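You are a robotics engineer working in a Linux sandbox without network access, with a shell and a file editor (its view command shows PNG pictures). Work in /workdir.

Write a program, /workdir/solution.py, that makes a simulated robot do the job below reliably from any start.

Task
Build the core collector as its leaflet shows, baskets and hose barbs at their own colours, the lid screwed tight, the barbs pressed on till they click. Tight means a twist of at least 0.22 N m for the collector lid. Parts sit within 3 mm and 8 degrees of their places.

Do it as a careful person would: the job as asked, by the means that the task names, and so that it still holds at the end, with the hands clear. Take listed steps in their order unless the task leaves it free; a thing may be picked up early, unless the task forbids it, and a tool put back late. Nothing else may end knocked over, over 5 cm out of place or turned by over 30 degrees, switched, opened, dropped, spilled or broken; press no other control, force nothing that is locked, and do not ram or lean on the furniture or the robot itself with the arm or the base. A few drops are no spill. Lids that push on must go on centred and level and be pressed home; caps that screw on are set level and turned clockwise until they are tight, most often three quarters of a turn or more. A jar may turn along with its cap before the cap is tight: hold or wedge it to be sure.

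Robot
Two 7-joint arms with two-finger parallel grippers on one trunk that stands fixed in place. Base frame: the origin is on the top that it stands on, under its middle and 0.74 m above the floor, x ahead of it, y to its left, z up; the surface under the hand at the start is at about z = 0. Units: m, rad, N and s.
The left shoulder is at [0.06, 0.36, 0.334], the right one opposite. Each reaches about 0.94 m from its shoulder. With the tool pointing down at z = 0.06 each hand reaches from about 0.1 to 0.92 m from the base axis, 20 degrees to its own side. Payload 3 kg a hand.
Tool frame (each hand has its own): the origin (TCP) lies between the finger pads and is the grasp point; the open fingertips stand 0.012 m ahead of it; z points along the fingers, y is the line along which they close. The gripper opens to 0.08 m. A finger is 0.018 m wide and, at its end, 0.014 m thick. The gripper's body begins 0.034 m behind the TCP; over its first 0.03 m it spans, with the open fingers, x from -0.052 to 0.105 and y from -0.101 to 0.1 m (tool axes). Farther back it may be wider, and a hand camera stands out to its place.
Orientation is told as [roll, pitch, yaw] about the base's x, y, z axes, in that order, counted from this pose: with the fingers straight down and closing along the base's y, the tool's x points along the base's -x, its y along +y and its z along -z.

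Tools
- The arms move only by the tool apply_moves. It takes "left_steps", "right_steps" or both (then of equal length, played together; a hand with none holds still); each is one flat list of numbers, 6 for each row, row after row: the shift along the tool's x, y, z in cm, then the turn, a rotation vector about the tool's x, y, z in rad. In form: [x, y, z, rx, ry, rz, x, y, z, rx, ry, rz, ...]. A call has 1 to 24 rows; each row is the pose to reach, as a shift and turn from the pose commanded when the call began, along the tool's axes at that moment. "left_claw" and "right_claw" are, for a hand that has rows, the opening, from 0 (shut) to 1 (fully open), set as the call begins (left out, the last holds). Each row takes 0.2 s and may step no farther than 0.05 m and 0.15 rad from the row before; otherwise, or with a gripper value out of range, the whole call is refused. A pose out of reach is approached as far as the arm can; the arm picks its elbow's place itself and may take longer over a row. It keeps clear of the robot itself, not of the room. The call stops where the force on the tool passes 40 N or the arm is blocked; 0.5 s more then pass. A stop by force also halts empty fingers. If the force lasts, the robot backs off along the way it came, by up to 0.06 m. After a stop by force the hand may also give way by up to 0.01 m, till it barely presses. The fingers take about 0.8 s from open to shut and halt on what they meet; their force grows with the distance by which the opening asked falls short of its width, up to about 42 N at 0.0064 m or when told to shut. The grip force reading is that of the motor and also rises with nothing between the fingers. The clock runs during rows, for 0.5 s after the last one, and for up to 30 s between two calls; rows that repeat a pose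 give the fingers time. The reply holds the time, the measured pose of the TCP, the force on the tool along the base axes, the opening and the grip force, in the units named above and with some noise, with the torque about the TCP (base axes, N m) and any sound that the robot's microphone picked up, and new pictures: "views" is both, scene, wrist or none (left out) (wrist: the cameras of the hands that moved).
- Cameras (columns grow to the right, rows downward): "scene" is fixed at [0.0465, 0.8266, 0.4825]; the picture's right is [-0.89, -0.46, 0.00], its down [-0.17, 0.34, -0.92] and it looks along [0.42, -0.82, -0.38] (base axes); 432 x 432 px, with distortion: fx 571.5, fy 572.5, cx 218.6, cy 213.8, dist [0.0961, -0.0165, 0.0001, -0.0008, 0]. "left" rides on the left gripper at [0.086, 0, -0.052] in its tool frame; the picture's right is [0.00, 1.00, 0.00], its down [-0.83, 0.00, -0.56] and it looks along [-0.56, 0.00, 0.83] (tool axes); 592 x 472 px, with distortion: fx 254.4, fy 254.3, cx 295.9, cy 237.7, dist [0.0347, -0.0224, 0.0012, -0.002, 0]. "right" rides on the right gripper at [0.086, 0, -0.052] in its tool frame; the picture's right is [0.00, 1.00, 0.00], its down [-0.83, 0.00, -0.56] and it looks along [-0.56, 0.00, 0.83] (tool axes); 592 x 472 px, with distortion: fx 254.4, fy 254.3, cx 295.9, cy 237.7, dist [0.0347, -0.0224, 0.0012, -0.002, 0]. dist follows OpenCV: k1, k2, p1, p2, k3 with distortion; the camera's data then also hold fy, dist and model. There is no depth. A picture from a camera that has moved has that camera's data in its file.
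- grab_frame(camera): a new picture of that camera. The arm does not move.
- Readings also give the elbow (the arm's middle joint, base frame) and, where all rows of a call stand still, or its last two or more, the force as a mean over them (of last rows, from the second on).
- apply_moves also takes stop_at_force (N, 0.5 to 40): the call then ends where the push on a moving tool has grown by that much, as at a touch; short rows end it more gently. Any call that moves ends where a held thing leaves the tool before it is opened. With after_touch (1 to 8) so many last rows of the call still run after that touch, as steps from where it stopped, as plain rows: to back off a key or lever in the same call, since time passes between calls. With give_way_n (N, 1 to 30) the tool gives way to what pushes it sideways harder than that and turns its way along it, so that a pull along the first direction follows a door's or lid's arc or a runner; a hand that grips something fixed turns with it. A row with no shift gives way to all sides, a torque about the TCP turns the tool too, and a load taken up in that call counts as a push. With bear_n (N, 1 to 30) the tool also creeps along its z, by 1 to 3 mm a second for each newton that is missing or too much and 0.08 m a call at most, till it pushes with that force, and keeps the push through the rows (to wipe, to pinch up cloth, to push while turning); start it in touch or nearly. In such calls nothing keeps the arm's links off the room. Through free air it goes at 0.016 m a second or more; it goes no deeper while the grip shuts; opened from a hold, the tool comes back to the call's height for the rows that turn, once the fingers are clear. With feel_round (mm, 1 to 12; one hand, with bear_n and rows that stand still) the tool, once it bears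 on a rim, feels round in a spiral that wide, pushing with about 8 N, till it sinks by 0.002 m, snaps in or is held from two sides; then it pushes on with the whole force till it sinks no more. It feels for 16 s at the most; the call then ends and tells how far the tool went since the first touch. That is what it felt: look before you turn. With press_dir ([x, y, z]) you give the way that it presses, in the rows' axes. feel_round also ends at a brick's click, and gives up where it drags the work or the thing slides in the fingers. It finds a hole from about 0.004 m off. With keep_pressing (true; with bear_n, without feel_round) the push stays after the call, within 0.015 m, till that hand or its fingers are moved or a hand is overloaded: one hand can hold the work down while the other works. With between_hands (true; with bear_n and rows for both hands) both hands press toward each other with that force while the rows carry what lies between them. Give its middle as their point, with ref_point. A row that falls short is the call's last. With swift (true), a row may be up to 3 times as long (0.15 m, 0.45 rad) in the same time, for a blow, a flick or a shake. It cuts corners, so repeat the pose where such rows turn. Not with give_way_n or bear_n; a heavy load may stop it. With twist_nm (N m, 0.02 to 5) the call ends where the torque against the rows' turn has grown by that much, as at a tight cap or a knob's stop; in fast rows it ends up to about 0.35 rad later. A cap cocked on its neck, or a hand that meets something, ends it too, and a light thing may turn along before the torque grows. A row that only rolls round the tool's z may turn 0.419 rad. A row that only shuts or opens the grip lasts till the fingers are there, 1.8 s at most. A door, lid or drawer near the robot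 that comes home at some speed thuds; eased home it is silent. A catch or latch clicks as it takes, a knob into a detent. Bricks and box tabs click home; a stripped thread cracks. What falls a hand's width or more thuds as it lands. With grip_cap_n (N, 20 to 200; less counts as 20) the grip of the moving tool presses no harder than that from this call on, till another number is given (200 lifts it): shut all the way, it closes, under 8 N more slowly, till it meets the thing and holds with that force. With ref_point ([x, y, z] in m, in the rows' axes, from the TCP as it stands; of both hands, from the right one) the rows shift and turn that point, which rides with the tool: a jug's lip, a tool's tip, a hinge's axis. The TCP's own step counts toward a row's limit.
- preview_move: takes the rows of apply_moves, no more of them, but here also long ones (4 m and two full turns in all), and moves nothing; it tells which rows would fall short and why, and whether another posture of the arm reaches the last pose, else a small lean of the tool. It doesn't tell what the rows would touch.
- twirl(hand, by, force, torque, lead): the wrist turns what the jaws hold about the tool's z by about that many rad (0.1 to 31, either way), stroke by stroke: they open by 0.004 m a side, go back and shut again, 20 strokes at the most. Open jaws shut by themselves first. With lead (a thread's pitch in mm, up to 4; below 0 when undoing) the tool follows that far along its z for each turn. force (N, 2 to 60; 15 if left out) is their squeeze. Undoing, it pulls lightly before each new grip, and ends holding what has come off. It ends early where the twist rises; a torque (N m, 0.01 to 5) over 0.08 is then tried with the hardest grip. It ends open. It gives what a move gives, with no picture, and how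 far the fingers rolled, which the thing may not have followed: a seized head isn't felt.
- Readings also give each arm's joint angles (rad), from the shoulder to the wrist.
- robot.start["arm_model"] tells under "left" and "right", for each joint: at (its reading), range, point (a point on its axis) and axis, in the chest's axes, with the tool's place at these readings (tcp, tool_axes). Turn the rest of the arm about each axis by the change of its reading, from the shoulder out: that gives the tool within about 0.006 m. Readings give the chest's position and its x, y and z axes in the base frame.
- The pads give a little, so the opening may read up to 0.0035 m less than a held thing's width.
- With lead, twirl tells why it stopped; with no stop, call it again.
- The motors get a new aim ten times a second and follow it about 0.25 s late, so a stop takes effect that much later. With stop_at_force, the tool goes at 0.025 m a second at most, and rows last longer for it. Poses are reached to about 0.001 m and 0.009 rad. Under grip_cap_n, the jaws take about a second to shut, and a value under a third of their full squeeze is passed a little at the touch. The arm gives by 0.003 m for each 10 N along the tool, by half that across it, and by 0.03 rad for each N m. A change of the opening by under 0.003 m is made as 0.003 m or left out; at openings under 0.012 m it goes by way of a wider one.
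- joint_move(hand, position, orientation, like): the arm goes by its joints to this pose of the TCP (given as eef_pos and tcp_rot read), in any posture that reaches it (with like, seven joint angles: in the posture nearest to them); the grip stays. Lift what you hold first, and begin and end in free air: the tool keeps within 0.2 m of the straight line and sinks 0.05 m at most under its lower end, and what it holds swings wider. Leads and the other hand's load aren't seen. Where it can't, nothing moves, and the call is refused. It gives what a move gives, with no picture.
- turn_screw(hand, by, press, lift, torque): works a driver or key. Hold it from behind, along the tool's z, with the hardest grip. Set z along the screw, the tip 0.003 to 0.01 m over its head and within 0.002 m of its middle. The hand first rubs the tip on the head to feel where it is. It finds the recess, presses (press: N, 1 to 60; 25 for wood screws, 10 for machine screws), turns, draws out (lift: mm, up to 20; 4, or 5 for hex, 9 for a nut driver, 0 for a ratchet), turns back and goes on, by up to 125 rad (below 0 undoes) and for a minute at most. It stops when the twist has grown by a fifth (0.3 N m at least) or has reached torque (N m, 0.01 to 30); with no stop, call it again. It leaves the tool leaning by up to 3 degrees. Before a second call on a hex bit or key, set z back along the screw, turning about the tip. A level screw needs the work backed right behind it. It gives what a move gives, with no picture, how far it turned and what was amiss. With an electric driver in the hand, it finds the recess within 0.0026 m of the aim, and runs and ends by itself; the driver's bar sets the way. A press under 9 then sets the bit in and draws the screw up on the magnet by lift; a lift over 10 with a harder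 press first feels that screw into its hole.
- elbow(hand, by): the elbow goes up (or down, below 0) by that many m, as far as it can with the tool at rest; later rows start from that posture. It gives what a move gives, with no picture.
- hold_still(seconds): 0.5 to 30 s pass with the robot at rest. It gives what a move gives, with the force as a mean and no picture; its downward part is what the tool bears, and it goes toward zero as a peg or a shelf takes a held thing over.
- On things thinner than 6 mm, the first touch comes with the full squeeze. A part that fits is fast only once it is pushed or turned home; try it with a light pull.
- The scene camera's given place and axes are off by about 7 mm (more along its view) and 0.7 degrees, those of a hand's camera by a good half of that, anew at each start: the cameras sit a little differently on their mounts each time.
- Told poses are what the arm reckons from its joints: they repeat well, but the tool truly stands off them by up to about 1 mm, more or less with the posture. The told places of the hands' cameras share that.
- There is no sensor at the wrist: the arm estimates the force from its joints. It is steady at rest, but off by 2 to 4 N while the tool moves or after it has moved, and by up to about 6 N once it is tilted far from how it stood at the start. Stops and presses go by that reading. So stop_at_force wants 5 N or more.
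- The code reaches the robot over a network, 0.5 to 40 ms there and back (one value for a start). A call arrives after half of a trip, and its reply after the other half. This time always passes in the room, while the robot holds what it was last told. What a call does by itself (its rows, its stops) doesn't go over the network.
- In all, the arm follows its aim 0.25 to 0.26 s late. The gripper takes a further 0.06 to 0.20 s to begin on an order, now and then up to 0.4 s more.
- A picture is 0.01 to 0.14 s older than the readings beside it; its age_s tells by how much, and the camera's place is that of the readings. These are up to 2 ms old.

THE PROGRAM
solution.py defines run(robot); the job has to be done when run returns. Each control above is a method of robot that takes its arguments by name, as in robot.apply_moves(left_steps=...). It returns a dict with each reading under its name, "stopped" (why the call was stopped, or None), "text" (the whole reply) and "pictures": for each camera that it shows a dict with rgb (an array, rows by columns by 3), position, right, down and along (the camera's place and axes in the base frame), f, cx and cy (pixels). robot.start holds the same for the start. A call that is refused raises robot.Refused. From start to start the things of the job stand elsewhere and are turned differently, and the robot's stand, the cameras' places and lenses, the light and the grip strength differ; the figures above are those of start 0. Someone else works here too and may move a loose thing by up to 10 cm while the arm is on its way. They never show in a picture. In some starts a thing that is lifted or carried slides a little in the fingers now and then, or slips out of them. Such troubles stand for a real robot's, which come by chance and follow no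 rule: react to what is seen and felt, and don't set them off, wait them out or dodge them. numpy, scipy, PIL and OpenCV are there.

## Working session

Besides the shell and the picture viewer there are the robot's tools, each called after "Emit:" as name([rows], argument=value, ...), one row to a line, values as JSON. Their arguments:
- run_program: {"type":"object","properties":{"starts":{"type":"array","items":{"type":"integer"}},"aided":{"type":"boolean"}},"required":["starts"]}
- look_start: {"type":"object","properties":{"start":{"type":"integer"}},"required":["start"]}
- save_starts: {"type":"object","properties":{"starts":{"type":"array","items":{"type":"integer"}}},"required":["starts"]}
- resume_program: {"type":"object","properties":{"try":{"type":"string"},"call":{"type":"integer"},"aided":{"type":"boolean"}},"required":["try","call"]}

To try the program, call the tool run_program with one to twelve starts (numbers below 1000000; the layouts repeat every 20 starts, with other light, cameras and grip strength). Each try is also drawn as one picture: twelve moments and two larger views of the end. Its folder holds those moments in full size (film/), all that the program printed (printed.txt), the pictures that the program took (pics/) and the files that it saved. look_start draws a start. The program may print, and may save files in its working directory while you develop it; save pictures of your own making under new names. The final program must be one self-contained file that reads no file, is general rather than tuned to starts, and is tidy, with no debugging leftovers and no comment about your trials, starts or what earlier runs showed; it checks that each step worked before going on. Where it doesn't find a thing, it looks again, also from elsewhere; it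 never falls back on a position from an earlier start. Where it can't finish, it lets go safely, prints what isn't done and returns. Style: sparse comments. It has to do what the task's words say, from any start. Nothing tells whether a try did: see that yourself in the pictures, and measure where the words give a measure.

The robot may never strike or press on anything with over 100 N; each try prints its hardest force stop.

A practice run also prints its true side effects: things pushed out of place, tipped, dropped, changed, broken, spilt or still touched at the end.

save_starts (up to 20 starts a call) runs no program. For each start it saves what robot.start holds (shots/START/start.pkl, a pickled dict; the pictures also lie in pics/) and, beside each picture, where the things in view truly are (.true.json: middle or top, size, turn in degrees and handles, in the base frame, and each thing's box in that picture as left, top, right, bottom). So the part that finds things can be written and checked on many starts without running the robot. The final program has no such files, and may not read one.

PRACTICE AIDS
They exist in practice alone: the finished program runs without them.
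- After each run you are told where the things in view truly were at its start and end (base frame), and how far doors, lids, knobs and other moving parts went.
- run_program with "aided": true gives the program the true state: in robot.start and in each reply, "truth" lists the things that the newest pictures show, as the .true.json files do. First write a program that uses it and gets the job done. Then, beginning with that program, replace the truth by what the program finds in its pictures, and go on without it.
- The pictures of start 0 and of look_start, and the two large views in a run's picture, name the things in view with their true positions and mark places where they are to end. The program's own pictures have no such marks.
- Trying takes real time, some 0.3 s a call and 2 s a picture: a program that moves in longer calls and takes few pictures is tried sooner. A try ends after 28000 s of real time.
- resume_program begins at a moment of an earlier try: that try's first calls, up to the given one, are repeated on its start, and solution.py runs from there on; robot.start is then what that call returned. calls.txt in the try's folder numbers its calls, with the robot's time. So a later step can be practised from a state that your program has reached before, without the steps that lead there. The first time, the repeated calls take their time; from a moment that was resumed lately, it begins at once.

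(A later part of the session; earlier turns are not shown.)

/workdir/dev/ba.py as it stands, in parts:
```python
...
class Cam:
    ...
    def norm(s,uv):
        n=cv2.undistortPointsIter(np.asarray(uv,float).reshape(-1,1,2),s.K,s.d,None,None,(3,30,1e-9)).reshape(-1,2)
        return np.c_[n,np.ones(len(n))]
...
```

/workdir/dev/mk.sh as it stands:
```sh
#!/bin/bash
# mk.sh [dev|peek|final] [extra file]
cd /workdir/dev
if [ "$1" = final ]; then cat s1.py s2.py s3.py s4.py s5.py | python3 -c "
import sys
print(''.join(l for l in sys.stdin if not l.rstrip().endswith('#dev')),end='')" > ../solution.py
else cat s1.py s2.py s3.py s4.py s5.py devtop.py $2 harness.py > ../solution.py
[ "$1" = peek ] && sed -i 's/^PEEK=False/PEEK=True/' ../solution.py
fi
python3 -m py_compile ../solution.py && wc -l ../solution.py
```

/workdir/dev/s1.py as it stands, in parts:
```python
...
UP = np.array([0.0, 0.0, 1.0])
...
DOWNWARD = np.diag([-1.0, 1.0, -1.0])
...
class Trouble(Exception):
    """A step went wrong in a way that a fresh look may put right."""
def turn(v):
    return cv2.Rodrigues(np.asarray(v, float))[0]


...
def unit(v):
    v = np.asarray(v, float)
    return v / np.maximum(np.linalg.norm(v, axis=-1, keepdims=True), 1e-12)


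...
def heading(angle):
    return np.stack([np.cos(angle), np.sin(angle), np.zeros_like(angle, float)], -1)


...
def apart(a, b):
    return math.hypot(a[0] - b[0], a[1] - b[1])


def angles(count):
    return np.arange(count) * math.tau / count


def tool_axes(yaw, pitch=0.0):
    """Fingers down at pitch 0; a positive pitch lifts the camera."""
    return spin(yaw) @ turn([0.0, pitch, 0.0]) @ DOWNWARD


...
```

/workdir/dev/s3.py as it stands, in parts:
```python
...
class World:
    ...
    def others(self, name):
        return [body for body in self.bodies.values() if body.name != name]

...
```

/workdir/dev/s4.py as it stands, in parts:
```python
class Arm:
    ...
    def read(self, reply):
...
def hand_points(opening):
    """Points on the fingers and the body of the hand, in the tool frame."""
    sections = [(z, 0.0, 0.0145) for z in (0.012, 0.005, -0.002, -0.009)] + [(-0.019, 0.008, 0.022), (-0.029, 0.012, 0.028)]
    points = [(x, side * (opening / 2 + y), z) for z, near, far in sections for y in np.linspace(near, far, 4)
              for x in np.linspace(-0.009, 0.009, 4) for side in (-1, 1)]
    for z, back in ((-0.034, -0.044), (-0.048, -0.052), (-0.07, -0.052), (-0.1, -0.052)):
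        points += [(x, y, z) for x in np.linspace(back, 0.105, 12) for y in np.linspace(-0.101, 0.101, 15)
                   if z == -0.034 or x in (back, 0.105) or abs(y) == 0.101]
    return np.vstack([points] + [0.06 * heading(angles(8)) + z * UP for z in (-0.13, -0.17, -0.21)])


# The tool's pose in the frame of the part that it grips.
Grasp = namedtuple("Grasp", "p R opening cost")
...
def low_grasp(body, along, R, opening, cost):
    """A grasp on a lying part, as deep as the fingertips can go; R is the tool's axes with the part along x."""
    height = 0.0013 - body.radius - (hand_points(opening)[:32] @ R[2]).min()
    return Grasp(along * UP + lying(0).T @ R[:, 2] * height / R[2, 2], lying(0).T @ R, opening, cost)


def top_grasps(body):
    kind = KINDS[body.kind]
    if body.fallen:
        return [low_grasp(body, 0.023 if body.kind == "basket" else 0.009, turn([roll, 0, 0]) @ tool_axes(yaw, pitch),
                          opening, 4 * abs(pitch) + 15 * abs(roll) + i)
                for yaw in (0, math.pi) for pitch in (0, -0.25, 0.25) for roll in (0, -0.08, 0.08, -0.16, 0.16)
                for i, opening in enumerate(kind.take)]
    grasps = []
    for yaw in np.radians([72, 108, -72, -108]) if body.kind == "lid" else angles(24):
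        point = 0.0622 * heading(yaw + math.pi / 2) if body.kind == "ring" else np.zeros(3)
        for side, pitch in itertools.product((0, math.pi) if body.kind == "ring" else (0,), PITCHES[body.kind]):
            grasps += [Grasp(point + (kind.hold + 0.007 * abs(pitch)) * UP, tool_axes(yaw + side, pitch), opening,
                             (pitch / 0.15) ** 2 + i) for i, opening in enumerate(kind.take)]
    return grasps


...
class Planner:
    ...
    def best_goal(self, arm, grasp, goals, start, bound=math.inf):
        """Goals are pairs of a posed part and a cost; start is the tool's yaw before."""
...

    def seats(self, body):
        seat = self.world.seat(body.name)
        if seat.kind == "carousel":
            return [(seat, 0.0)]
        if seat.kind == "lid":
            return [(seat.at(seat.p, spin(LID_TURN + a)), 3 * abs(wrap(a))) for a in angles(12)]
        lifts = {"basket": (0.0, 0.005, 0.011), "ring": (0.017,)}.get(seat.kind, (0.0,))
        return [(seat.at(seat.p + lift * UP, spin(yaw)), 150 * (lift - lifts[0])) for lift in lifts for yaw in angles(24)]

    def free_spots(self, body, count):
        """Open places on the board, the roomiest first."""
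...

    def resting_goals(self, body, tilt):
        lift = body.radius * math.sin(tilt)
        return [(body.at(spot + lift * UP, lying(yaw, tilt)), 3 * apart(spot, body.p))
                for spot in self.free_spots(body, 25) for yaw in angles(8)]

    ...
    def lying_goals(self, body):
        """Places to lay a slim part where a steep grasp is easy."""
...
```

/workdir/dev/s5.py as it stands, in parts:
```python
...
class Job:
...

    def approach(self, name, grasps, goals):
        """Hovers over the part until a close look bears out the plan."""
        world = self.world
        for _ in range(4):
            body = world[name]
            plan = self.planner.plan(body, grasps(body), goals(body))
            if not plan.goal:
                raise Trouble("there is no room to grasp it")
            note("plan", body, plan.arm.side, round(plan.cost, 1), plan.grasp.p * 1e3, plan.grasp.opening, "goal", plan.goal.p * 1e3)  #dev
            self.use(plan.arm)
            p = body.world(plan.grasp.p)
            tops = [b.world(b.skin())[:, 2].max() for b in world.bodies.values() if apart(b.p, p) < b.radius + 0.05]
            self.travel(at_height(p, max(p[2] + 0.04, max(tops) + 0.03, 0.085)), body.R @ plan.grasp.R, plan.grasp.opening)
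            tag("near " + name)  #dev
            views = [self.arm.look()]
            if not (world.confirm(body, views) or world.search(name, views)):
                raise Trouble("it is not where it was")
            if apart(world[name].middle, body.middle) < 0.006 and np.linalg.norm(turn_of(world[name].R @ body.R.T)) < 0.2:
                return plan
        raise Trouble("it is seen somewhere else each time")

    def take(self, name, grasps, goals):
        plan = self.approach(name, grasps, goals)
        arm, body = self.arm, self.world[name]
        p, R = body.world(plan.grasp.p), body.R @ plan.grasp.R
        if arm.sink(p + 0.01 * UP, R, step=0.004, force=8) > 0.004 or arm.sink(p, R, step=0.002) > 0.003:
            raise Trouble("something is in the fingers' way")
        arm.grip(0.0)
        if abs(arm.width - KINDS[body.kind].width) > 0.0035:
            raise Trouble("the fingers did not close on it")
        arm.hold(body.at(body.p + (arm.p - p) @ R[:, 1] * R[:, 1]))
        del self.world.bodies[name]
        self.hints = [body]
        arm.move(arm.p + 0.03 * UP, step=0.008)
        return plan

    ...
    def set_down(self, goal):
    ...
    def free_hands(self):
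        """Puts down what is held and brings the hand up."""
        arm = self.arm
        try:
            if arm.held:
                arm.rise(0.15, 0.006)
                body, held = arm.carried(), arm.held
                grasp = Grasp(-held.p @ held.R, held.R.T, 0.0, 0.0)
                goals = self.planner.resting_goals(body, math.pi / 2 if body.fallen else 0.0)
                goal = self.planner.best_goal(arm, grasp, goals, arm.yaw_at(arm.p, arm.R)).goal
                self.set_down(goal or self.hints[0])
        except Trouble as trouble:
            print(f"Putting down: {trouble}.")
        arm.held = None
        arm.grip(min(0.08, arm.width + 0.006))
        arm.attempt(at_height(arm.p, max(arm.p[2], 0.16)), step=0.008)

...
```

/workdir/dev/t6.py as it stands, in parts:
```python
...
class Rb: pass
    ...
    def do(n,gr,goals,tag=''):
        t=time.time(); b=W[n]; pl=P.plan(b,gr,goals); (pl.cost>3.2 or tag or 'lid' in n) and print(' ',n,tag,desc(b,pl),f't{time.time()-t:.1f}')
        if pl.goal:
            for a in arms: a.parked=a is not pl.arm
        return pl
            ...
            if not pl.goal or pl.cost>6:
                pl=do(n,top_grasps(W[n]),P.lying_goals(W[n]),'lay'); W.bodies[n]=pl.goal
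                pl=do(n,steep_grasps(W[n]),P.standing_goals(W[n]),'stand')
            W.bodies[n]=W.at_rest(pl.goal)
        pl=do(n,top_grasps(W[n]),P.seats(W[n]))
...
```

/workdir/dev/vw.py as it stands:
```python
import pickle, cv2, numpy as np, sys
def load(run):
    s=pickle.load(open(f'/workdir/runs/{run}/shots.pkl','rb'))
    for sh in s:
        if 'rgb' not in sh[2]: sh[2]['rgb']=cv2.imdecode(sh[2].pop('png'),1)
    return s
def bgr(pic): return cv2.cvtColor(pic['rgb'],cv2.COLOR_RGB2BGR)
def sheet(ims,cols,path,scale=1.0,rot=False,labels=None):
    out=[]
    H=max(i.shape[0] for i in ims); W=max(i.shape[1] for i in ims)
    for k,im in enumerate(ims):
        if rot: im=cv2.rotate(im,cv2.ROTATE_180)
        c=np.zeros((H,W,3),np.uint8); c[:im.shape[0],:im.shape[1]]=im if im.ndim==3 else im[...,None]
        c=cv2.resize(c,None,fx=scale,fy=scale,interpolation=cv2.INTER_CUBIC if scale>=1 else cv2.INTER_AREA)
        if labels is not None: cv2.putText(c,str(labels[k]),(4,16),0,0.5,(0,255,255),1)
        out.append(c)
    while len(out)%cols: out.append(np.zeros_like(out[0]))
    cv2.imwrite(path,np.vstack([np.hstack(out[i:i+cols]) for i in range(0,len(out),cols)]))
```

```bash
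cd /workdir/dev; cat > t8.py <<'E'
from tl import *
s=load('012_start3'); ims=[]
sel=[x for x in s if x[1]=='scene']
sel=[sel[0],sel[2],sel[5]]+[x for x in load('007_start3') if x[1]=='scene'][-1:]
def proj(p,P):
    R=np.array([p['right'],p['down'],p['along']]); q=(P-p['position'])@R.T
    return cv2.projectPoints(q,np.zeros(3),np.zeros(3),np.array([[p['f'],0,p['cx']],[0,p['fy'],p['cy']],[0,0,1]]),np.array(p['dist'],float))[0][:,0]
for sh in sel:
    r=sh[3]; p=np.array(r['right_eef_pos']); R=Rotation.from_euler('xyz',r['right_tcp_rot']).as_matrix()@DOWNWARD
    k=2.6; c=proj(sh[2],(p-0.05*R[:,2])[None])[0]; x0,y0=np.clip(c-140,0,432-280).astype(int)
    im=cv2.resize(bgr(sh[2])[y0:y0+280,x0:x0+280],None,fx=k,fy=k,interpolation=cv2.INTER_CUBIC)
    def poly(P,col): cv2.polylines(im,[((proj(sh[2],p+np.array(P)@R.T)-[x0,y0])*k).astype(np.int32)],True,col,1)
    for z in (-.034,-.064): poly([[-.052,-.101,z],[.105,-.101,z],[.105,.101,z],[-.052,.101,z]],(0,255,255))
    poly([[-.025,-.101,-.034],[.025,-.101,-.034],[.025,.101,-.034],[-.025,.101,-.034]],(0,0,255))
    poly([[0,0,0],[.086,0,-.052]],(0,255,0))
    ims.append(im)
sheet(ims,2,'/workdir/v/a.png')
E
python3 t8.py
```

```text
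(no output)
```

View /workdir/v/a.png

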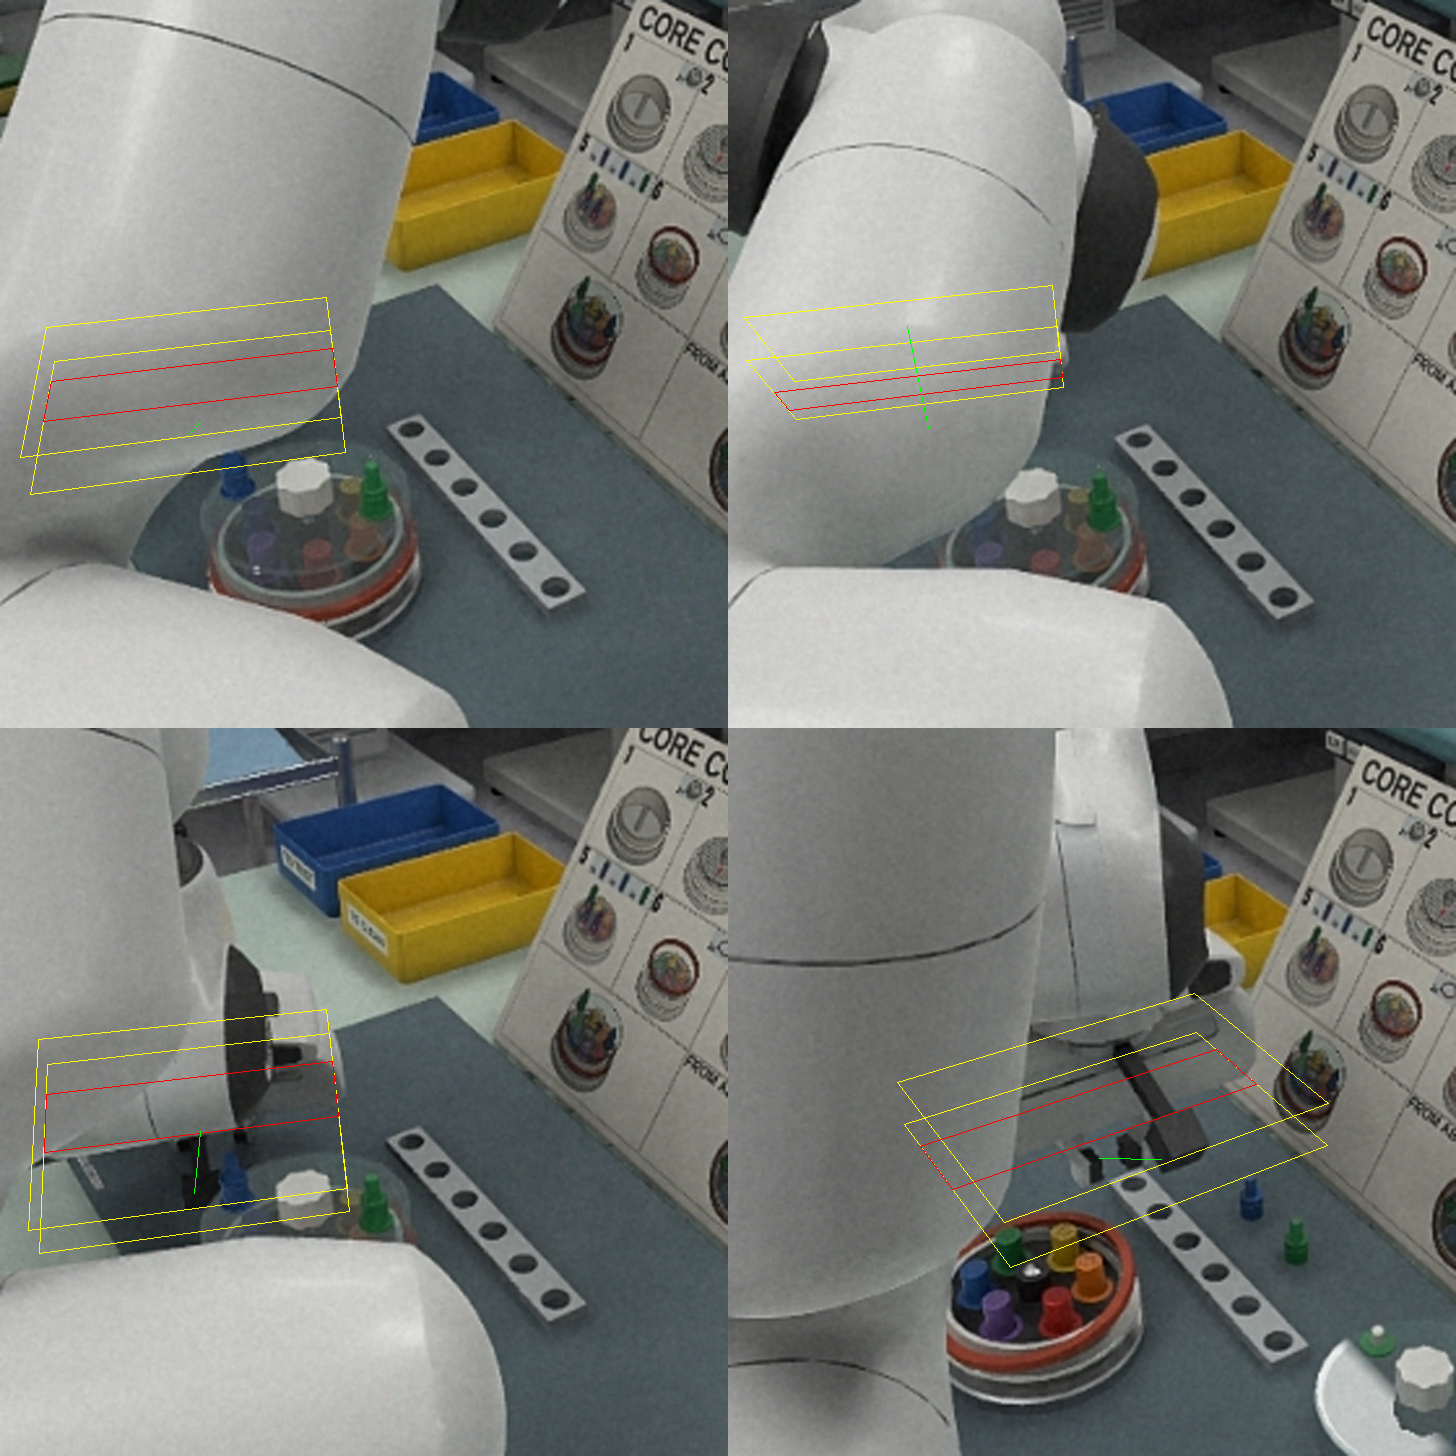

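```bash
cd /workdir/dev; cat > t8.py <<'E'
from tl import *
def proj(p,P):
    R=np.array([p['right'],p['down'],p['along']]); q=(P-p['position'])@R.T
    return cv2.projectPoints(q,np.zeros(3),np.zeros(3),np.array([[p['f'],0,p['cx']],[0,p['fy'],p['cy']],[0,0,1]]),np.array(p['dist'],float))[0][:,0]
C=[]
for k in range(20):
    r=pickle.load(open(f'/workdir/shots/{k}/start.pkl','rb')); pic=r['pictures']['scene']
    for s in('left','right'):
        p=np.array(r[s+'_eef_pos']); R=Rotation.from_euler('xyz',r[s+'_tcp_rot']).as_matrix()@DOWNWARD
        c=proj(pic,(p-0.05*R[:,2]+.02*R[:,0])[None])[0]
        if 60<c[0]<372 and 45<c[1]<372: C.append((np.linalg.norm(p-pic['position']),k,s,pic,p,R,c))
C.sort(key=lambda c:c[0]); print([(round(c[0],2),c[1],c[2],np.round(unit(c[4]-c[3]['position']),1)) for c in C])
ims=[]
for d,k,s,pic,p,R,c in C[:3]+C[-1:]:
    k=3; x0,y0=np.clip(c-110,0,432-220).astype(int)
    im=cv2.resize(bgr(pic)[y0:y0+220,x0:x0+220],None,fx=k,fy=k,interpolation=cv2.INTER_CUBIC)
    def poly(P,col): cv2.polylines(im,[((proj(pic,p+np.array(P)@R.T)-[x0,y0])*k).astype(np.int32)],True,col,1)
    for z in (-.034,-.064): poly([[-.052,-.101,z],[.105,-.101,z],[.105,.101,z],[-.052,.101,z]],(0,255,255))
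    poly([[-.02,-.101,-.034],[.02,-.101,-.034],[.02,.101,-.034],[-.02,.101,-.034]],(0,0,255))
    poly([[0,.04,.012],[0,-.04,.012],[.086,0,-.052]],(0,255,0))
    ims.append(im)
sheet(ims,2,'/workdir/v/a.png')
E
python3 t8.py
```

```text
[(np.float64(0.65), 8, 'right', array([ 0.5,  0.8, -0.4])), (np.float64(0.69), 16, 'left', array([ 0.6, -0.8, -0. ])), (np.float64(0.71), 11, 'left', array([ 0.7, -0.7, -0.2])), (np.float64(0.72), 17, 'left', array([ 0.6, -0.7, -0.2])), (np.float64(0.79), 0, 'left', array([ 0.6, -0.8, -0.2])), (np.float64(1.07), 6, 'left', array([ 0.6, -0.8, -0.3])), (np.float64(1.07), 13, 'left', array([ 0.5,  0.9, -0. ])), (np.float64(1.07), 16, 'right', array([ 0.5, -0.9, -0.1])), (np.float64(1.08), 10, 'left', array([ 0.4,  0.9, -0.2])), (np.float64(1.09), 4, 'right', array([ 0.4, -0.9, -0.1])), (np.float64(1.1), 14, 'right', array([ 0.5, -0.9, -0. ])), (np.float64(1.12), 5, 'right', array([ 0.6, -0.8, -0. ])), (np.float64(1.18), 12, 'left', array([ 0.6, -0.7, -0.3])), (np.float64(1.19), 1, 'right', array([ 0.4, -0.9,  0. ])), (np.float64(1.22), 19, 'right', array([ 0.5, -0.9,  0. ])), (np.float64(1.48), 6, 'right', array([ 0.5, -0.9, -0.2])), (np.float64(1.49), 15, 'right', array([ 0.6,  0.8, -0.1])), (np.float64(1.6), 12, 'right', array([ 0.5, -0.9, -0.2])), (np.float64(1.83), 15, 'left', array([ 0.4,  0.9, -0.1]))]
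```

View /workdir/v/a.png

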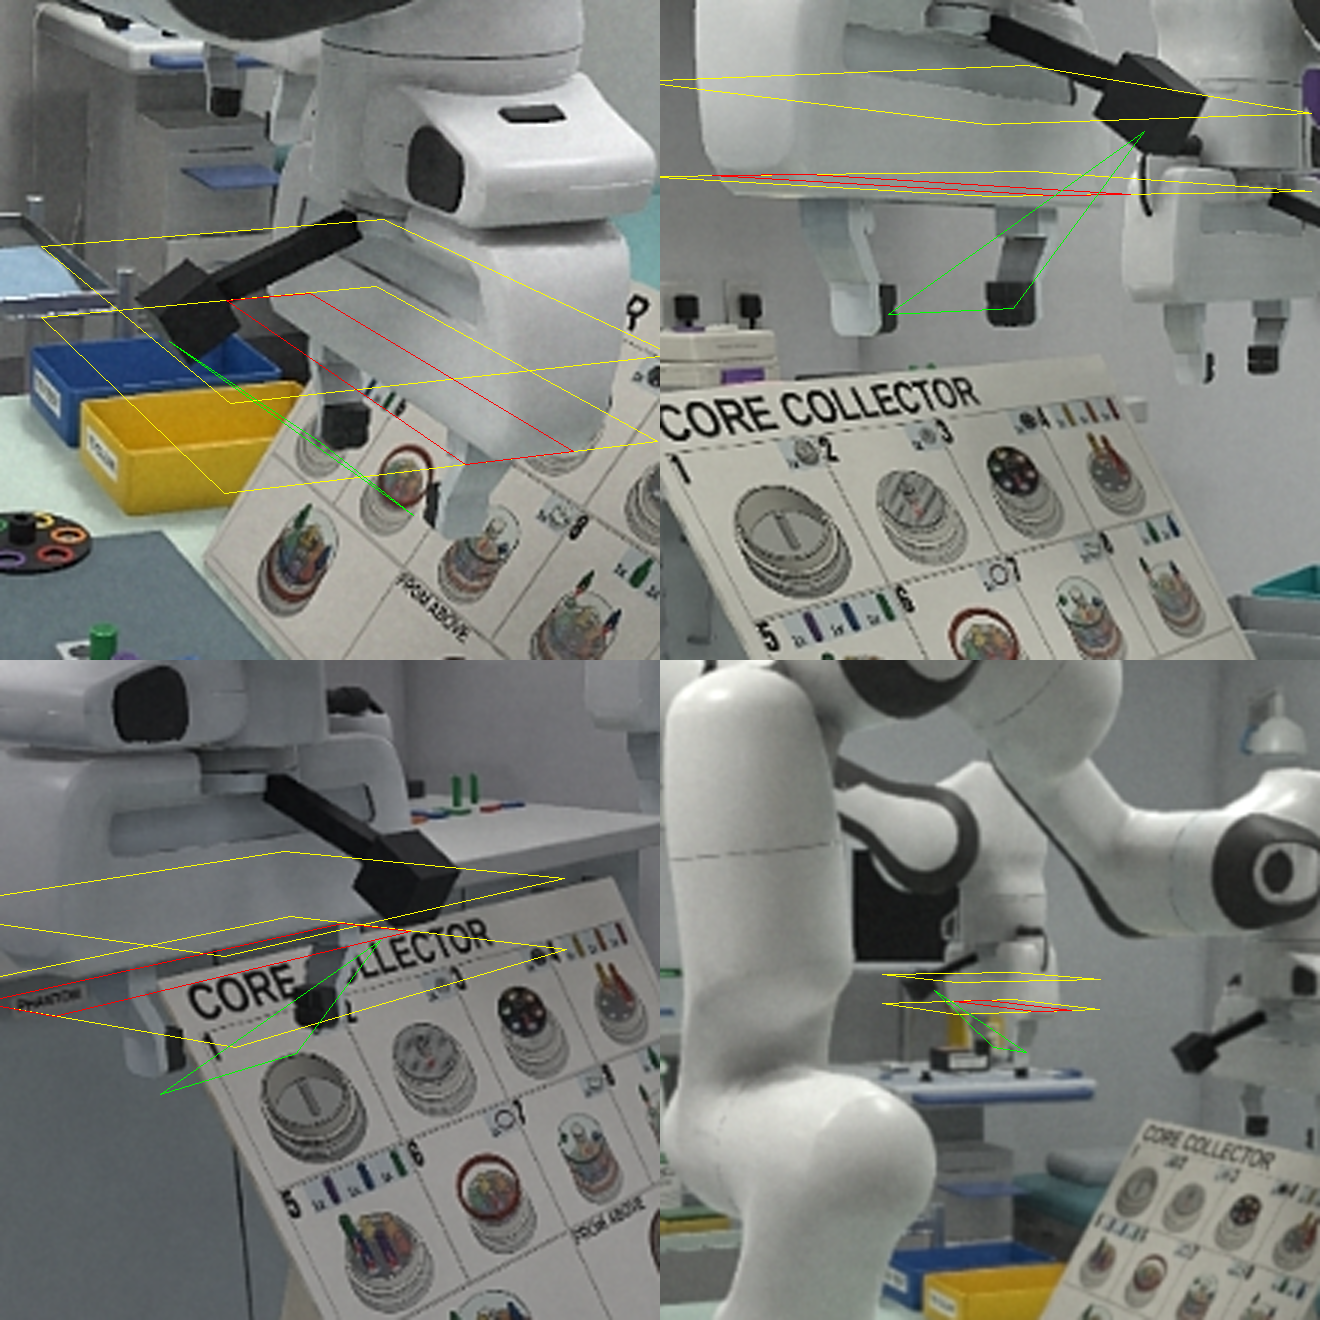

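```bash
cd /workdir/dev; python3 - <<'E'
s=open('s4.py').read()
a=s.index("    for z, back in ((-0.034"); b=s.index("# The tool's pose in the frame")
s=s[:a]+'''    for (x0, x1), half, z in (((-0.025, 0.025), 0.101, -0.034), ((-0.033, 0.033), 0.103, -0.055), ((-0.034, 0.034), 0.103, -0.08),
                              ((0.065, 0.107), 0.02, -0.040), ((0.035, 0.107), 0.02, -0.065), ((-0.052, -0.035), 0.03, -0.05)):
        points += itertools.product(np.linspace(x0, x1, 5), np.linspace(-half, half, 2 + int(half / 0.006)), [z])
    return np.vstack([points] + [r * heading(angles(16)) + z * UP for r, z in ((0.09, -0.11), (0.09, -0.15), (0.06, -0.21))])


'''+s[b:]
a=s.index("        return [low_grasp(body, 0.023"); b=s.index("    grasps = []\n    for yaw in np.radians")
s=s[:a]+'''        middle, play = (0.023, 0.012) if body.kind == "basket" else (0.009, 0.004)
        return [low_grasp(body, middle + k * play, turn([roll, 0, 0]) @ tool_axes(yaw, pitch), opening,
                          4 * abs(pitch) + 15 * abs(roll) + abs(k) + i)
                for yaw in (0, math.pi) for pitch in (0, -0.25, 0.25) for roll in (0, -0.08, 0.08, -0.16, 0.16)
                for k in (0, -1, 1) for i, opening in enumerate(kind.take)]
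'''+s[b:]
s=s.replace('''    def seats(self, body):''','''    def blocker(self, body, grasps, goals):
        """The loose neighbour whose removal would let the part be grasped."""
        world = self.world
        for other in sorted(world.others(body.name), key=lambda b: apart(b.middle, body.middle) - b.radius)[:4]:
            if other.name not in world.built:
                del world.bodies[other.name]
                helps = self.plan(body, grasps, goals).goal
                world.bodies[other.name] = other
                if helps:
                    return other
        return None

    def seats(self, body):''')
s=s.replace('''    def resting_goals(self, body, tilt):
        lift''','''    def resting_goals(self, body, tilt=None):
        tilt = body.fallen * math.pi / 2 if tilt is None else tilt
        lift''')
s=s.replace("""3 * apart(spot, body.p))
                for spot in self.free_spots(body, 25)""","""3 * apart(spot, body.p))
                for spot in self.free_spots(body, 25)""")
open('s4.py','w').write(s)
s=open('s5.py').read()
s=s.replace('''    def approach(self, name, grasps, goals):''','''    def approach(self, name, grasps, goals, may_clear):''')
s=s.replace('''            if not plan.goal:
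                raise Trouble("there is no room to grasp it")
''','''            if not plan.goal:
                blocker = may_clear and self.planner.blocker(body, grasps(body), goals(body))
                if not blocker:
                    raise Trouble("there is no room to grasp it")
                self.set_down(self.take(blocker.name, top_grasps, self.planner.resting_goals, False).goal)
                continue
''')
s=s.replace('''    def take(self, name, grasps, goals):
        plan = self.approach(name, grasps, goals)''','''    def take(self, name, grasps, goals, may_clear=True):
        plan = self.approach(name, grasps, goals, may_clear)''')
s=s.replace("""                goals = self.planner.resting_goals(body, math.pi / 2 if body.fallen else 0.0)
                goal = self.planner.best_goal(arm, grasp, goals, arm""","""                goal = self.planner.best_goal(arm, grasp, self.planner.resting_goals(body), arm""")
open('s5.py','w').write(s)
t=open('t6.py').read()
t=t.replace("pl=do(n,top_grasps(W[n]),P.lying_goals(W[n]),'lay');","pl=do(n,top_grasps(W[n]),P.lying_goals(W[n]),'lay')\n                if not pl.goal: print('blocker',P.blocker(W[n],top_grasps(W[n]),P.lying_goals(W[n])).name); break\n               ").replace("or tag or 'lid' in n","and not (tag=='direct' and not pl.goal) or tag=='lay'")
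open('t6.py','w').write(t)
E
python3 t6.py 0 2 4 8 10 13 15 17 18; ./mk.sh peek
```

```text
start 0
  lid  r c4.8 o48 (43,-24,58) y50 l0 r20.0 s0.1 (27,0,102) y168 l0 r19.8 s0.8 t0.0
  green barb lay r c3.0 o30 (46,-5,23) y-53 l14 r11.1 s0.0 (36,-20,23) y0 l14 r20.0 s0.0 t0.5
  blue barb lay l c2.3 o30 (46,5,21) y16 l0 r20.0 s0.0 (32,-20,21) y-84 l0 r20.0 s0.0 t0.4
start 2
  green barb lay r c3.6 o30 (45,-5,21) y86 l0 r5.8 s0.0 (32,22,21) y87 l0 r20.0 s0.0 t0.4
  blue barb lay r c3.4 o30 (44,2,23) y-21 l14 r11.7 s0.0 (32,22,23) y87 l14 r20.0 s0.0 t0.4
start 4
  lid  r c4.7 o48 (42,-21,58) y49 l-0 r20.0 s0.1 (27,-0,102) y168 l0 r19.8 s0.8 t0.0
  green barb lay r c4.0 o30 (45,-0,21) y98 l0 r3.7 s0.0 (33,22,21) y87 l0 r20.0 s0.0 t0.4
start 8
  lid  l c5.1 o48 (42,-30,58) y-191 l0 r20.0 s3.6 (27,-10,102) y-1 l0 r19.8 s0.0 t0.0
  green barb lay l c3.2 o30 (46,-13,21) y8 l0 r4.4 s0.0 (32,-29,21) y-97 l0 r20.0 s0.0 t0.4
  blue barb lay r c2.3 o30 (44,-4,21) y-30 l0 r10.3 s0.0 (35,10,21) y81 l0 r20.0 s0.0 t0.4
start 10
  lid  l c5.3 o48 (40,-27,58) y-57 l0 r20.0 s0.0 (27,-5,101) y81 l0 r19.8 s1.0 t0.0
  blue barb lay l c3.3 o30 (43,-4,21) y-128 l0 r14.0 s0.0 (35,16,21) y0 l0 r20.0 s1.0 t0.5
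start 13
  lid  r c5.5 o48 (43,-31,58) y-81 l0 r20.0 s1.3 (27,-10,102) y63 l0 r19.8 s1.8 t0.0
  blue barb lay r c2.0 o30 (46,-10,21) y-56 l0 r20.0 s0.0 (33,9,21) y0 l0 r20.0 s0.0 t0.4
  blue barb  NONE t0.5
start 15
  lid  r c4.2 o48 (42,-24,58) y-88 l0 r20.0 s1.8 (27,-0,102) y54 l0 r19.8 s0.0 t0.0
  green barb lay r c5.2 o23 (44,-2,23) y46 l0 r4.3 s0.0 (32,22,23) y87 l0 r20.0 s0.0 t0.3
start 17
  sieve  r c6.8 o40 (27,41,27) y1 l-14 r20.0 s0.5 (27,10,42) y70 l-19 r9.6 s0.0 t0.1
  carousel  l c3.8 o40 (42,38,30) y24 l10 r16.0 s0.0 (27,10,64) y-24 l10 r10.9 s0.1 t0.1
start 18
1328 ../solution.py
```

```bash
cd /workdir/dev; ls -la; cat mk.sh; cat s1.py
```

```text
total 252
drwxr-xr-x 2 agent agent  4096 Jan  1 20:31 .
drwxr-xr-x 9 agent agent  4096 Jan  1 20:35 ..
-rw-r--r-- 1 agent agent  3303 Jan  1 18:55 ba.py
-rw-r--r-- 1 agent agent  2413 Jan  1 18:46 base0.py
-rw-r--r-- 1 agent agent  1184 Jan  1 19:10 c1.py
-rw-r--r-- 1 agent agent   224 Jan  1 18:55 cal0.npy
-rw-r--r-- 1 agent agent   232 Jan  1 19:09 cal_003_start0_right.npy
-rw-r--r-- 1 agent agent   232 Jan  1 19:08 cal_004_start1_left.npy
-rw-r--r-- 1 agent agent   232 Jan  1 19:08 cal_004_start1_right.npy
-rw-r--r-- 1 agent agent   232 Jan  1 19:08 cal_004_start6_left.npy
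-rw-r--r-- 1 agent agent   232 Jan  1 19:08 cal_004_start6_right.npy
-rw-r--r-- 1 agent agent   232 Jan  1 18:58 cupfit.npy
-rw-r--r-- 1 agent agent  3150 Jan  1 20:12 d1.py
-rw-r--r-- 1 agent agent  1393 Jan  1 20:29 devtop.py
-rw-r--r-- 1 agent agent   996 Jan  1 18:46 e1.py
-rw-r--r-- 1 agent agent   756 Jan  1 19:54 e10.py
-rw-r--r-- 1 agent agent  2838 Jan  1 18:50 e2.py
-rw-r--r-- 1 agent agent  3354 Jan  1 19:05 e3.py
-rw-r--r-- 1 agent agent  1071 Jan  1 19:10 e4.py
-rw-r--r-- 1 agent agent  2617 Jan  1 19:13 e5.py
-rw-r--r-- 1 agent agent  2505 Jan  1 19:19 e6.py
-rw-r--r-- 1 agent agent  2128 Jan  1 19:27 e7.py
-rw-r--r-- 1 agent agent  1508 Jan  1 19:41 e8.py
-rw-r--r-- 1 agent agent  2113 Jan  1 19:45 e9.py
-rw-r--r-- 1 agent agent  2438 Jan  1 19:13 harness.py
-rw-r--r-- 1 agent agent  1449 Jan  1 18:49 kin.py
-rw-r--r-- 1 agent agent   720 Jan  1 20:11 lay.py
-rw-r--r-- 1 agent agent   903 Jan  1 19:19 lg.py
-rw-r--r-- 1 agent agent  1273 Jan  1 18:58 m1.py
-rw-r--r-- 1 agent agent  3657 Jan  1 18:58 m2.py
-rw-r--r-- 1 agent agent  1259 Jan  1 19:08 m3.py
-rw-r--r-- 1 agent agent  1301 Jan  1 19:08 m4.py
-rw-r--r-- 1 agent agent  1337 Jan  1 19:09 m5.py
-rwxr-xr-x 1 agent agent   461 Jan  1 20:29 mk.sh
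-rw-r--r-- 1 agent agent  4033 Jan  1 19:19 motion.py
-rw-r--r-- 1 agent agent  7963 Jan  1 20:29 s1.py
-rw-r--r-- 1 agent agent  9497 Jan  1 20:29 s2.py
-rw-r--r-- 1 agent agent 12778 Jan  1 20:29 s3.py
-rw-r--r-- 1 agent agent 13687 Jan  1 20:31 s4.py
-rw-r--r-- 1 agent agent 16376 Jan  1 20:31 s5.py
-rw-r--r-- 1 agent agent   413 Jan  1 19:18 sh.py
-rw-r--r-- 1 agent agent   287 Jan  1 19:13 t1.py
-rw-r--r-- 1 agent agent  1681 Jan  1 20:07 t2.py
-rw-r--r-- 1 agent agent   750 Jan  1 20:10 t3.py
-rw-r--r-- 1 agent agent   643 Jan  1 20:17 t4.py
-rw-r--r-- 1 agent agent  1005 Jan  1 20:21 t5.py
-rw-r--r-- 1 agent agent  2105 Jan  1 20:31 t6.py
-rw-r--r-- 1 agent agent   808 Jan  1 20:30 t7.py
-rw-r--r-- 1 agent agent  1391 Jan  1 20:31 t8.py
-rw-r--r-- 1 agent agent  2878 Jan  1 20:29 tl.py
-rw-r--r-- 1 agent agent   975 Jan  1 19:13 vw.py
#!/bin/bash
# mk.sh [dev|peek|final] [extra file]
cd /workdir/dev
if [ "$1" = final ]; then cat s1.py s2.py s3.py s4.py s5.py | python3 -c "
import sys
print(''.join(l for l in sys.stdin if not l.rstrip().endswith('#dev')),end='')" > ../solution.py
else cat s1.py s2.py s3.py s4.py s5.py devtop.py $2 harness.py > ../solution.py
[ "$1" = peek ] && sed -i 's/^PEEK=False/PEEK=True/' ../solution.py
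fi
python3 -m py_compile ../solution.py && wc -l ../solution.py
"""Builds the core collector: sieve, carousel, six baskets, seal ring, lid and two hose barbs."""
import copy
import functools
import itertools
import math
from collections import namedtuple

import cv2
import numpy as np
from scipy.ndimage import map_coordinates
from scipy.spatial.transform import Rotation

UP = np.array([0.0, 0.0, 1.0])
LEVEL = np.eye(3)
DOWNWARD = np.diag([-1.0, 1.0, -1.0])
CAMERA_AT = np.array([0.086, 0.0, -0.052])
CAMERA_AXES = np.array([[0.0, -0.8269, -0.5624], [1.0, 0.0, 0.0], [0.0, -0.5624, 0.8269]])
BOARD_TOP = 0.008
RACK_TOP = 0.017
BOARD_SIZE = np.array([0.34, 0.58])
BOARD_RGB = np.array([88.0, 100.0, 103.0])

# Middle hue, half width (degrees) and least saturation.
HUES = {"red": (0, 16, 0.35), "orange": (25, 10, 0.42), "yellow": (49, 12, 0.40),
        "green": (141, 24, 0.33), "blue": (218, 14, 0.40), "purple": (262, 24, 0.23)}
# Carousel holes in the leaflet's order, in degrees from the flat of its hub.
HOLES = {"yellow": 30, "orange": -30, "red": -90, "purple": -150, "blue": 150, "green": 90}
HOLE_CIRCLE = 0.036
PORTS = {"green": 0.046, "blue": -0.046}
STEPS = ["sieve", "carousel"] + [f"{c} basket" for c in HOLES] + ["ring", "lid"] + [f"{c} barb" for c in PORTS]
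SEARCH_ORDER = ["carousel", "sieve", "lid", "ring"] + [name for name in STEPS if " " in name]
DECKS = ("cup", "sieve", "carousel", "lid")
KEYED = ("carousel", "lid")
FOUND = 0.5
WIDE_REACH = (14, 9, 6, 4, 2, 2)

# Heights of a part's foot where it is home and where it first meets the collector; how far over its foot it is
# gripped; its width in the grip; the openings to take it and to let it go.
Kind = namedtuple("Kind", "seat entry hold width take release")
KINDS = {"sieve": Kind(0.020, 0.068, 0.0195, 0.0215, (0.040,), 0.032),
         "carousel": Kind(0.042, 0.068, 0.0205, 0.0215, (0.040,), 0.032),
         "basket": Kind(0.024, 0.047, 0.0450, 0.0165, (0.030, 0.023), 0.0215),
         "ring": Kind(0.038, 0.054, 0.0160, 0.0044, (0.020,), 0.012),
         "lid": Kind(0.051, 0.054, 0.0505, 0.0325, (0.048,), 0.044),
         "barb": Kind(0.083, 0.092, 0.0170, 0.0165, (0.030, 0.023), 0.026)}
PITCHES = {kind: (0.0,) if kind == "lid" else (0.0, -0.17, 0.17, -0.34, 0.34) for kind in KINDS}
STEEP = math.radians(52)
LID_TURN = math.radians(546)
LID_LEAD = 0.005 / LID_TURN


class Trouble(Exception):
    """A step went wrong in a way that a fresh look may put right."""


def turn(v):
    return cv2.Rodrigues(np.asarray(v, float))[0]


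def turn_of(R):
    return Rotation.from_matrix(R).as_rotvec()


def spin(angle):
    return turn([0.0, 0.0, angle])


def unit(v):
    v = np.asarray(v, float)
    return v / np.maximum(np.linalg.norm(v, axis=-1, keepdims=True), 1e-12)


def wrap(angle):
    return (angle + math.pi) % math.tau - math.pi


def heading(angle):
    return np.stack([np.cos(angle), np.sin(angle), np.zeros_like(angle, float)], -1)


def at_height(p, z):
    return np.array([p[0], p[1], z])


def apart(a, b):
    return math.hypot(a[0] - b[0], a[1] - b[1])


def angles(count):
    return np.arange(count) * math.tau / count


def tool_axes(yaw, pitch=0.0):
    """Fingers down at pitch 0; a positive pitch lifts the camera."""
    return spin(yaw) @ turn([0.0, pitch, 0.0]) @ DOWNWARD


def lying(yaw, tilt=math.pi / 2):
    return spin(yaw) @ turn([0.0, tilt, 0.0])


def righted(R):
    """The upright pose nearest to R."""
    axis = np.cross(R[:, 2], UP)
    return turn(unit(axis) * math.atan2(np.linalg.norm(axis), R[2, 2])) @ R


# A tube along the part's z. Its edges to look for: "side" outline, "top" outer circle, "bore" inner circle.
Tube = namedtuple("Tube", "radius foot top bore at colour edges", defaults=(0.0, (0.0, 0.0), "grey", ()))


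def hole_at(colour):
    return HOLE_CIRCLE * heading(math.radians(HOLES[colour]))


def shape_of(kind, colour):
    if kind == "cup":
        return [Tube(0.068, 0.0, 0.010), Tube(0.066, 0.0256, 0.0296, 0.054, colour="white", edges=("side",)),
                Tube(0.058, 0.010, 0.0456, 0.054, edges=("side", "bore")), Tube(0.005, 0.010, 0.060)]
    if kind == "sieve":
        return [Tube(0.0523, 0.002, 0.0035, edges=("side",)), Tube(0.011, 0.0, 0.0215, 0.0064, edges=("bore",))]
    if kind == "carousel":
        return [Tube(0.0525, 0.0, 0.0045), Tube(0.011, 0.0045, 0.023)] + [
            Tube(0.0134, 0.0045, 0.0048, 0.0097, hole_at(c)[:2], c, ("side",)) for c in HOLES]
    if kind == "basket":
        return [Tube(0.0084, 0.0015, 0.0457, colour=colour, edges=("side",))]
    if kind == "ring":
        return [Tube(0.0654, 0.0005, 0.008, 0.0589, colour="red", edges=("side", "hollow"))]
    if kind == "lid":
        return ([Tube(0.0645, 0.0, 0.0346, colour="clear"), Tube(0.0165, 0.0346, 0.0535, colour="white", edges=("side",))]
                + [Tube(0.0113, 0.0346, 0.035, 0.0, (0.0, y), c, ("side",)) for c, y in PORTS.items()]
                + [Tube(0.004, 0.035, 0.046, 0.0, (0.0, y)) for y in PORTS.values()])
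    return [Tube(0.0086, 0.0, 0.0168, colour=colour, edges=("side",)),
            Tube(0.0042, 0.0168, 0.032, colour=colour, edges=("side",))]


class Body:
    """A rigid thing made of parallel tubes; p is the middle of its foot, R its axes."""

    def __init__(self, name, p=(0.0, 0.0, 0.0), R=LEVEL):
        self.name = name
        self.colour, self.kind = name.split()[0], name.split()[-1]
        self.p, self.R = np.array(p, float), np.array(R, float)
        self.tubes = shape_of(self.kind, self.colour)
        self.height = max(t.top for t in self.tubes)
        self.radius = self.tubes[0].radius
        self.wide = self.radius > 0.03

    def at(self, p, R=None):
        other = copy.copy(self)
        other.p, other.R = np.array(p, float), self.R if R is None else R
        return other

    def world(self, points):
        return self.p + np.asarray(points) @ self.R.T

    def local(self, points):
        return (points - self.p) @ self.R

    @property
    def middle(self):
        return self.p + self.R[:, 2] * self.height / 2

    @property
    def tilt(self):
        return math.acos(np.clip(self.R[2, 2], -1, 1))

    @property
    def fallen(self):
        return self.tilt > 0.8

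    @property
    def pointing(self):
        return math.atan2(self.R[1, 2], self.R[0, 2])

    def distance(self, points):
        q, nearest = self.local(points), np.inf
        for t in self.tubes:
            rho = np.hypot(q[..., 0] - t.at[0], q[..., 1] - t.at[1])
            across = np.maximum(rho - t.radius, t.bore - rho) if t.bore else rho - t.radius
            along = np.maximum(t.foot - q[..., 2], q[..., 2] - t.top)
            gap = np.hypot(np.maximum(across, 0), np.maximum(along, 0)) + np.minimum(np.maximum(across, along), 0)
            nearest = np.minimum(nearest, gap)
        return nearest

    def crossing(self, tube, eye, points, grow):
        """Where the rays from eye first meet the tube, as a share of the way to each point."""
        o = self.local(eye) - [tube.at[0], tube.at[1], 0.0]
        d = (points - eye) @ self.R + 1e-12
        a, b = d[:, 0] ** 2 + d[:, 1] ** 2, d[:, :2] @ o[:2]

        def chord(radius):
            square = b * b - a * (o[0] ** 2 + o[1] ** 2 - radius ** 2)
            half = np.sqrt(np.maximum(square, 0))
            return (-b - half) / a, (-b + half) / a

        ends = (np.array([[tube.foot - grow], [tube.top + grow]]) - o[2]) / d[:, 2]
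        enter, leave = chord(tube.radius + grow)
        enter, leave = np.maximum(enter, ends.min(0)), np.minimum(leave, ends.max(0))
        if tube.bore:
            begin, end = chord(tube.bore - grow)
            enter = np.where((begin < enter) & (enter < end), end, enter)
        return np.where((enter < leave) & (enter > 0), enter, np.inf)

    def skin(self):
        rings = [np.r_[t.at, z] + t.radius * heading(angles(8 + int(t.radius / 0.003)))
                 for t in self.tubes for z in np.linspace(t.foot, t.top, 2 + int((t.top - t.foot) / 0.015))]
        return np.vstack(rings)
```

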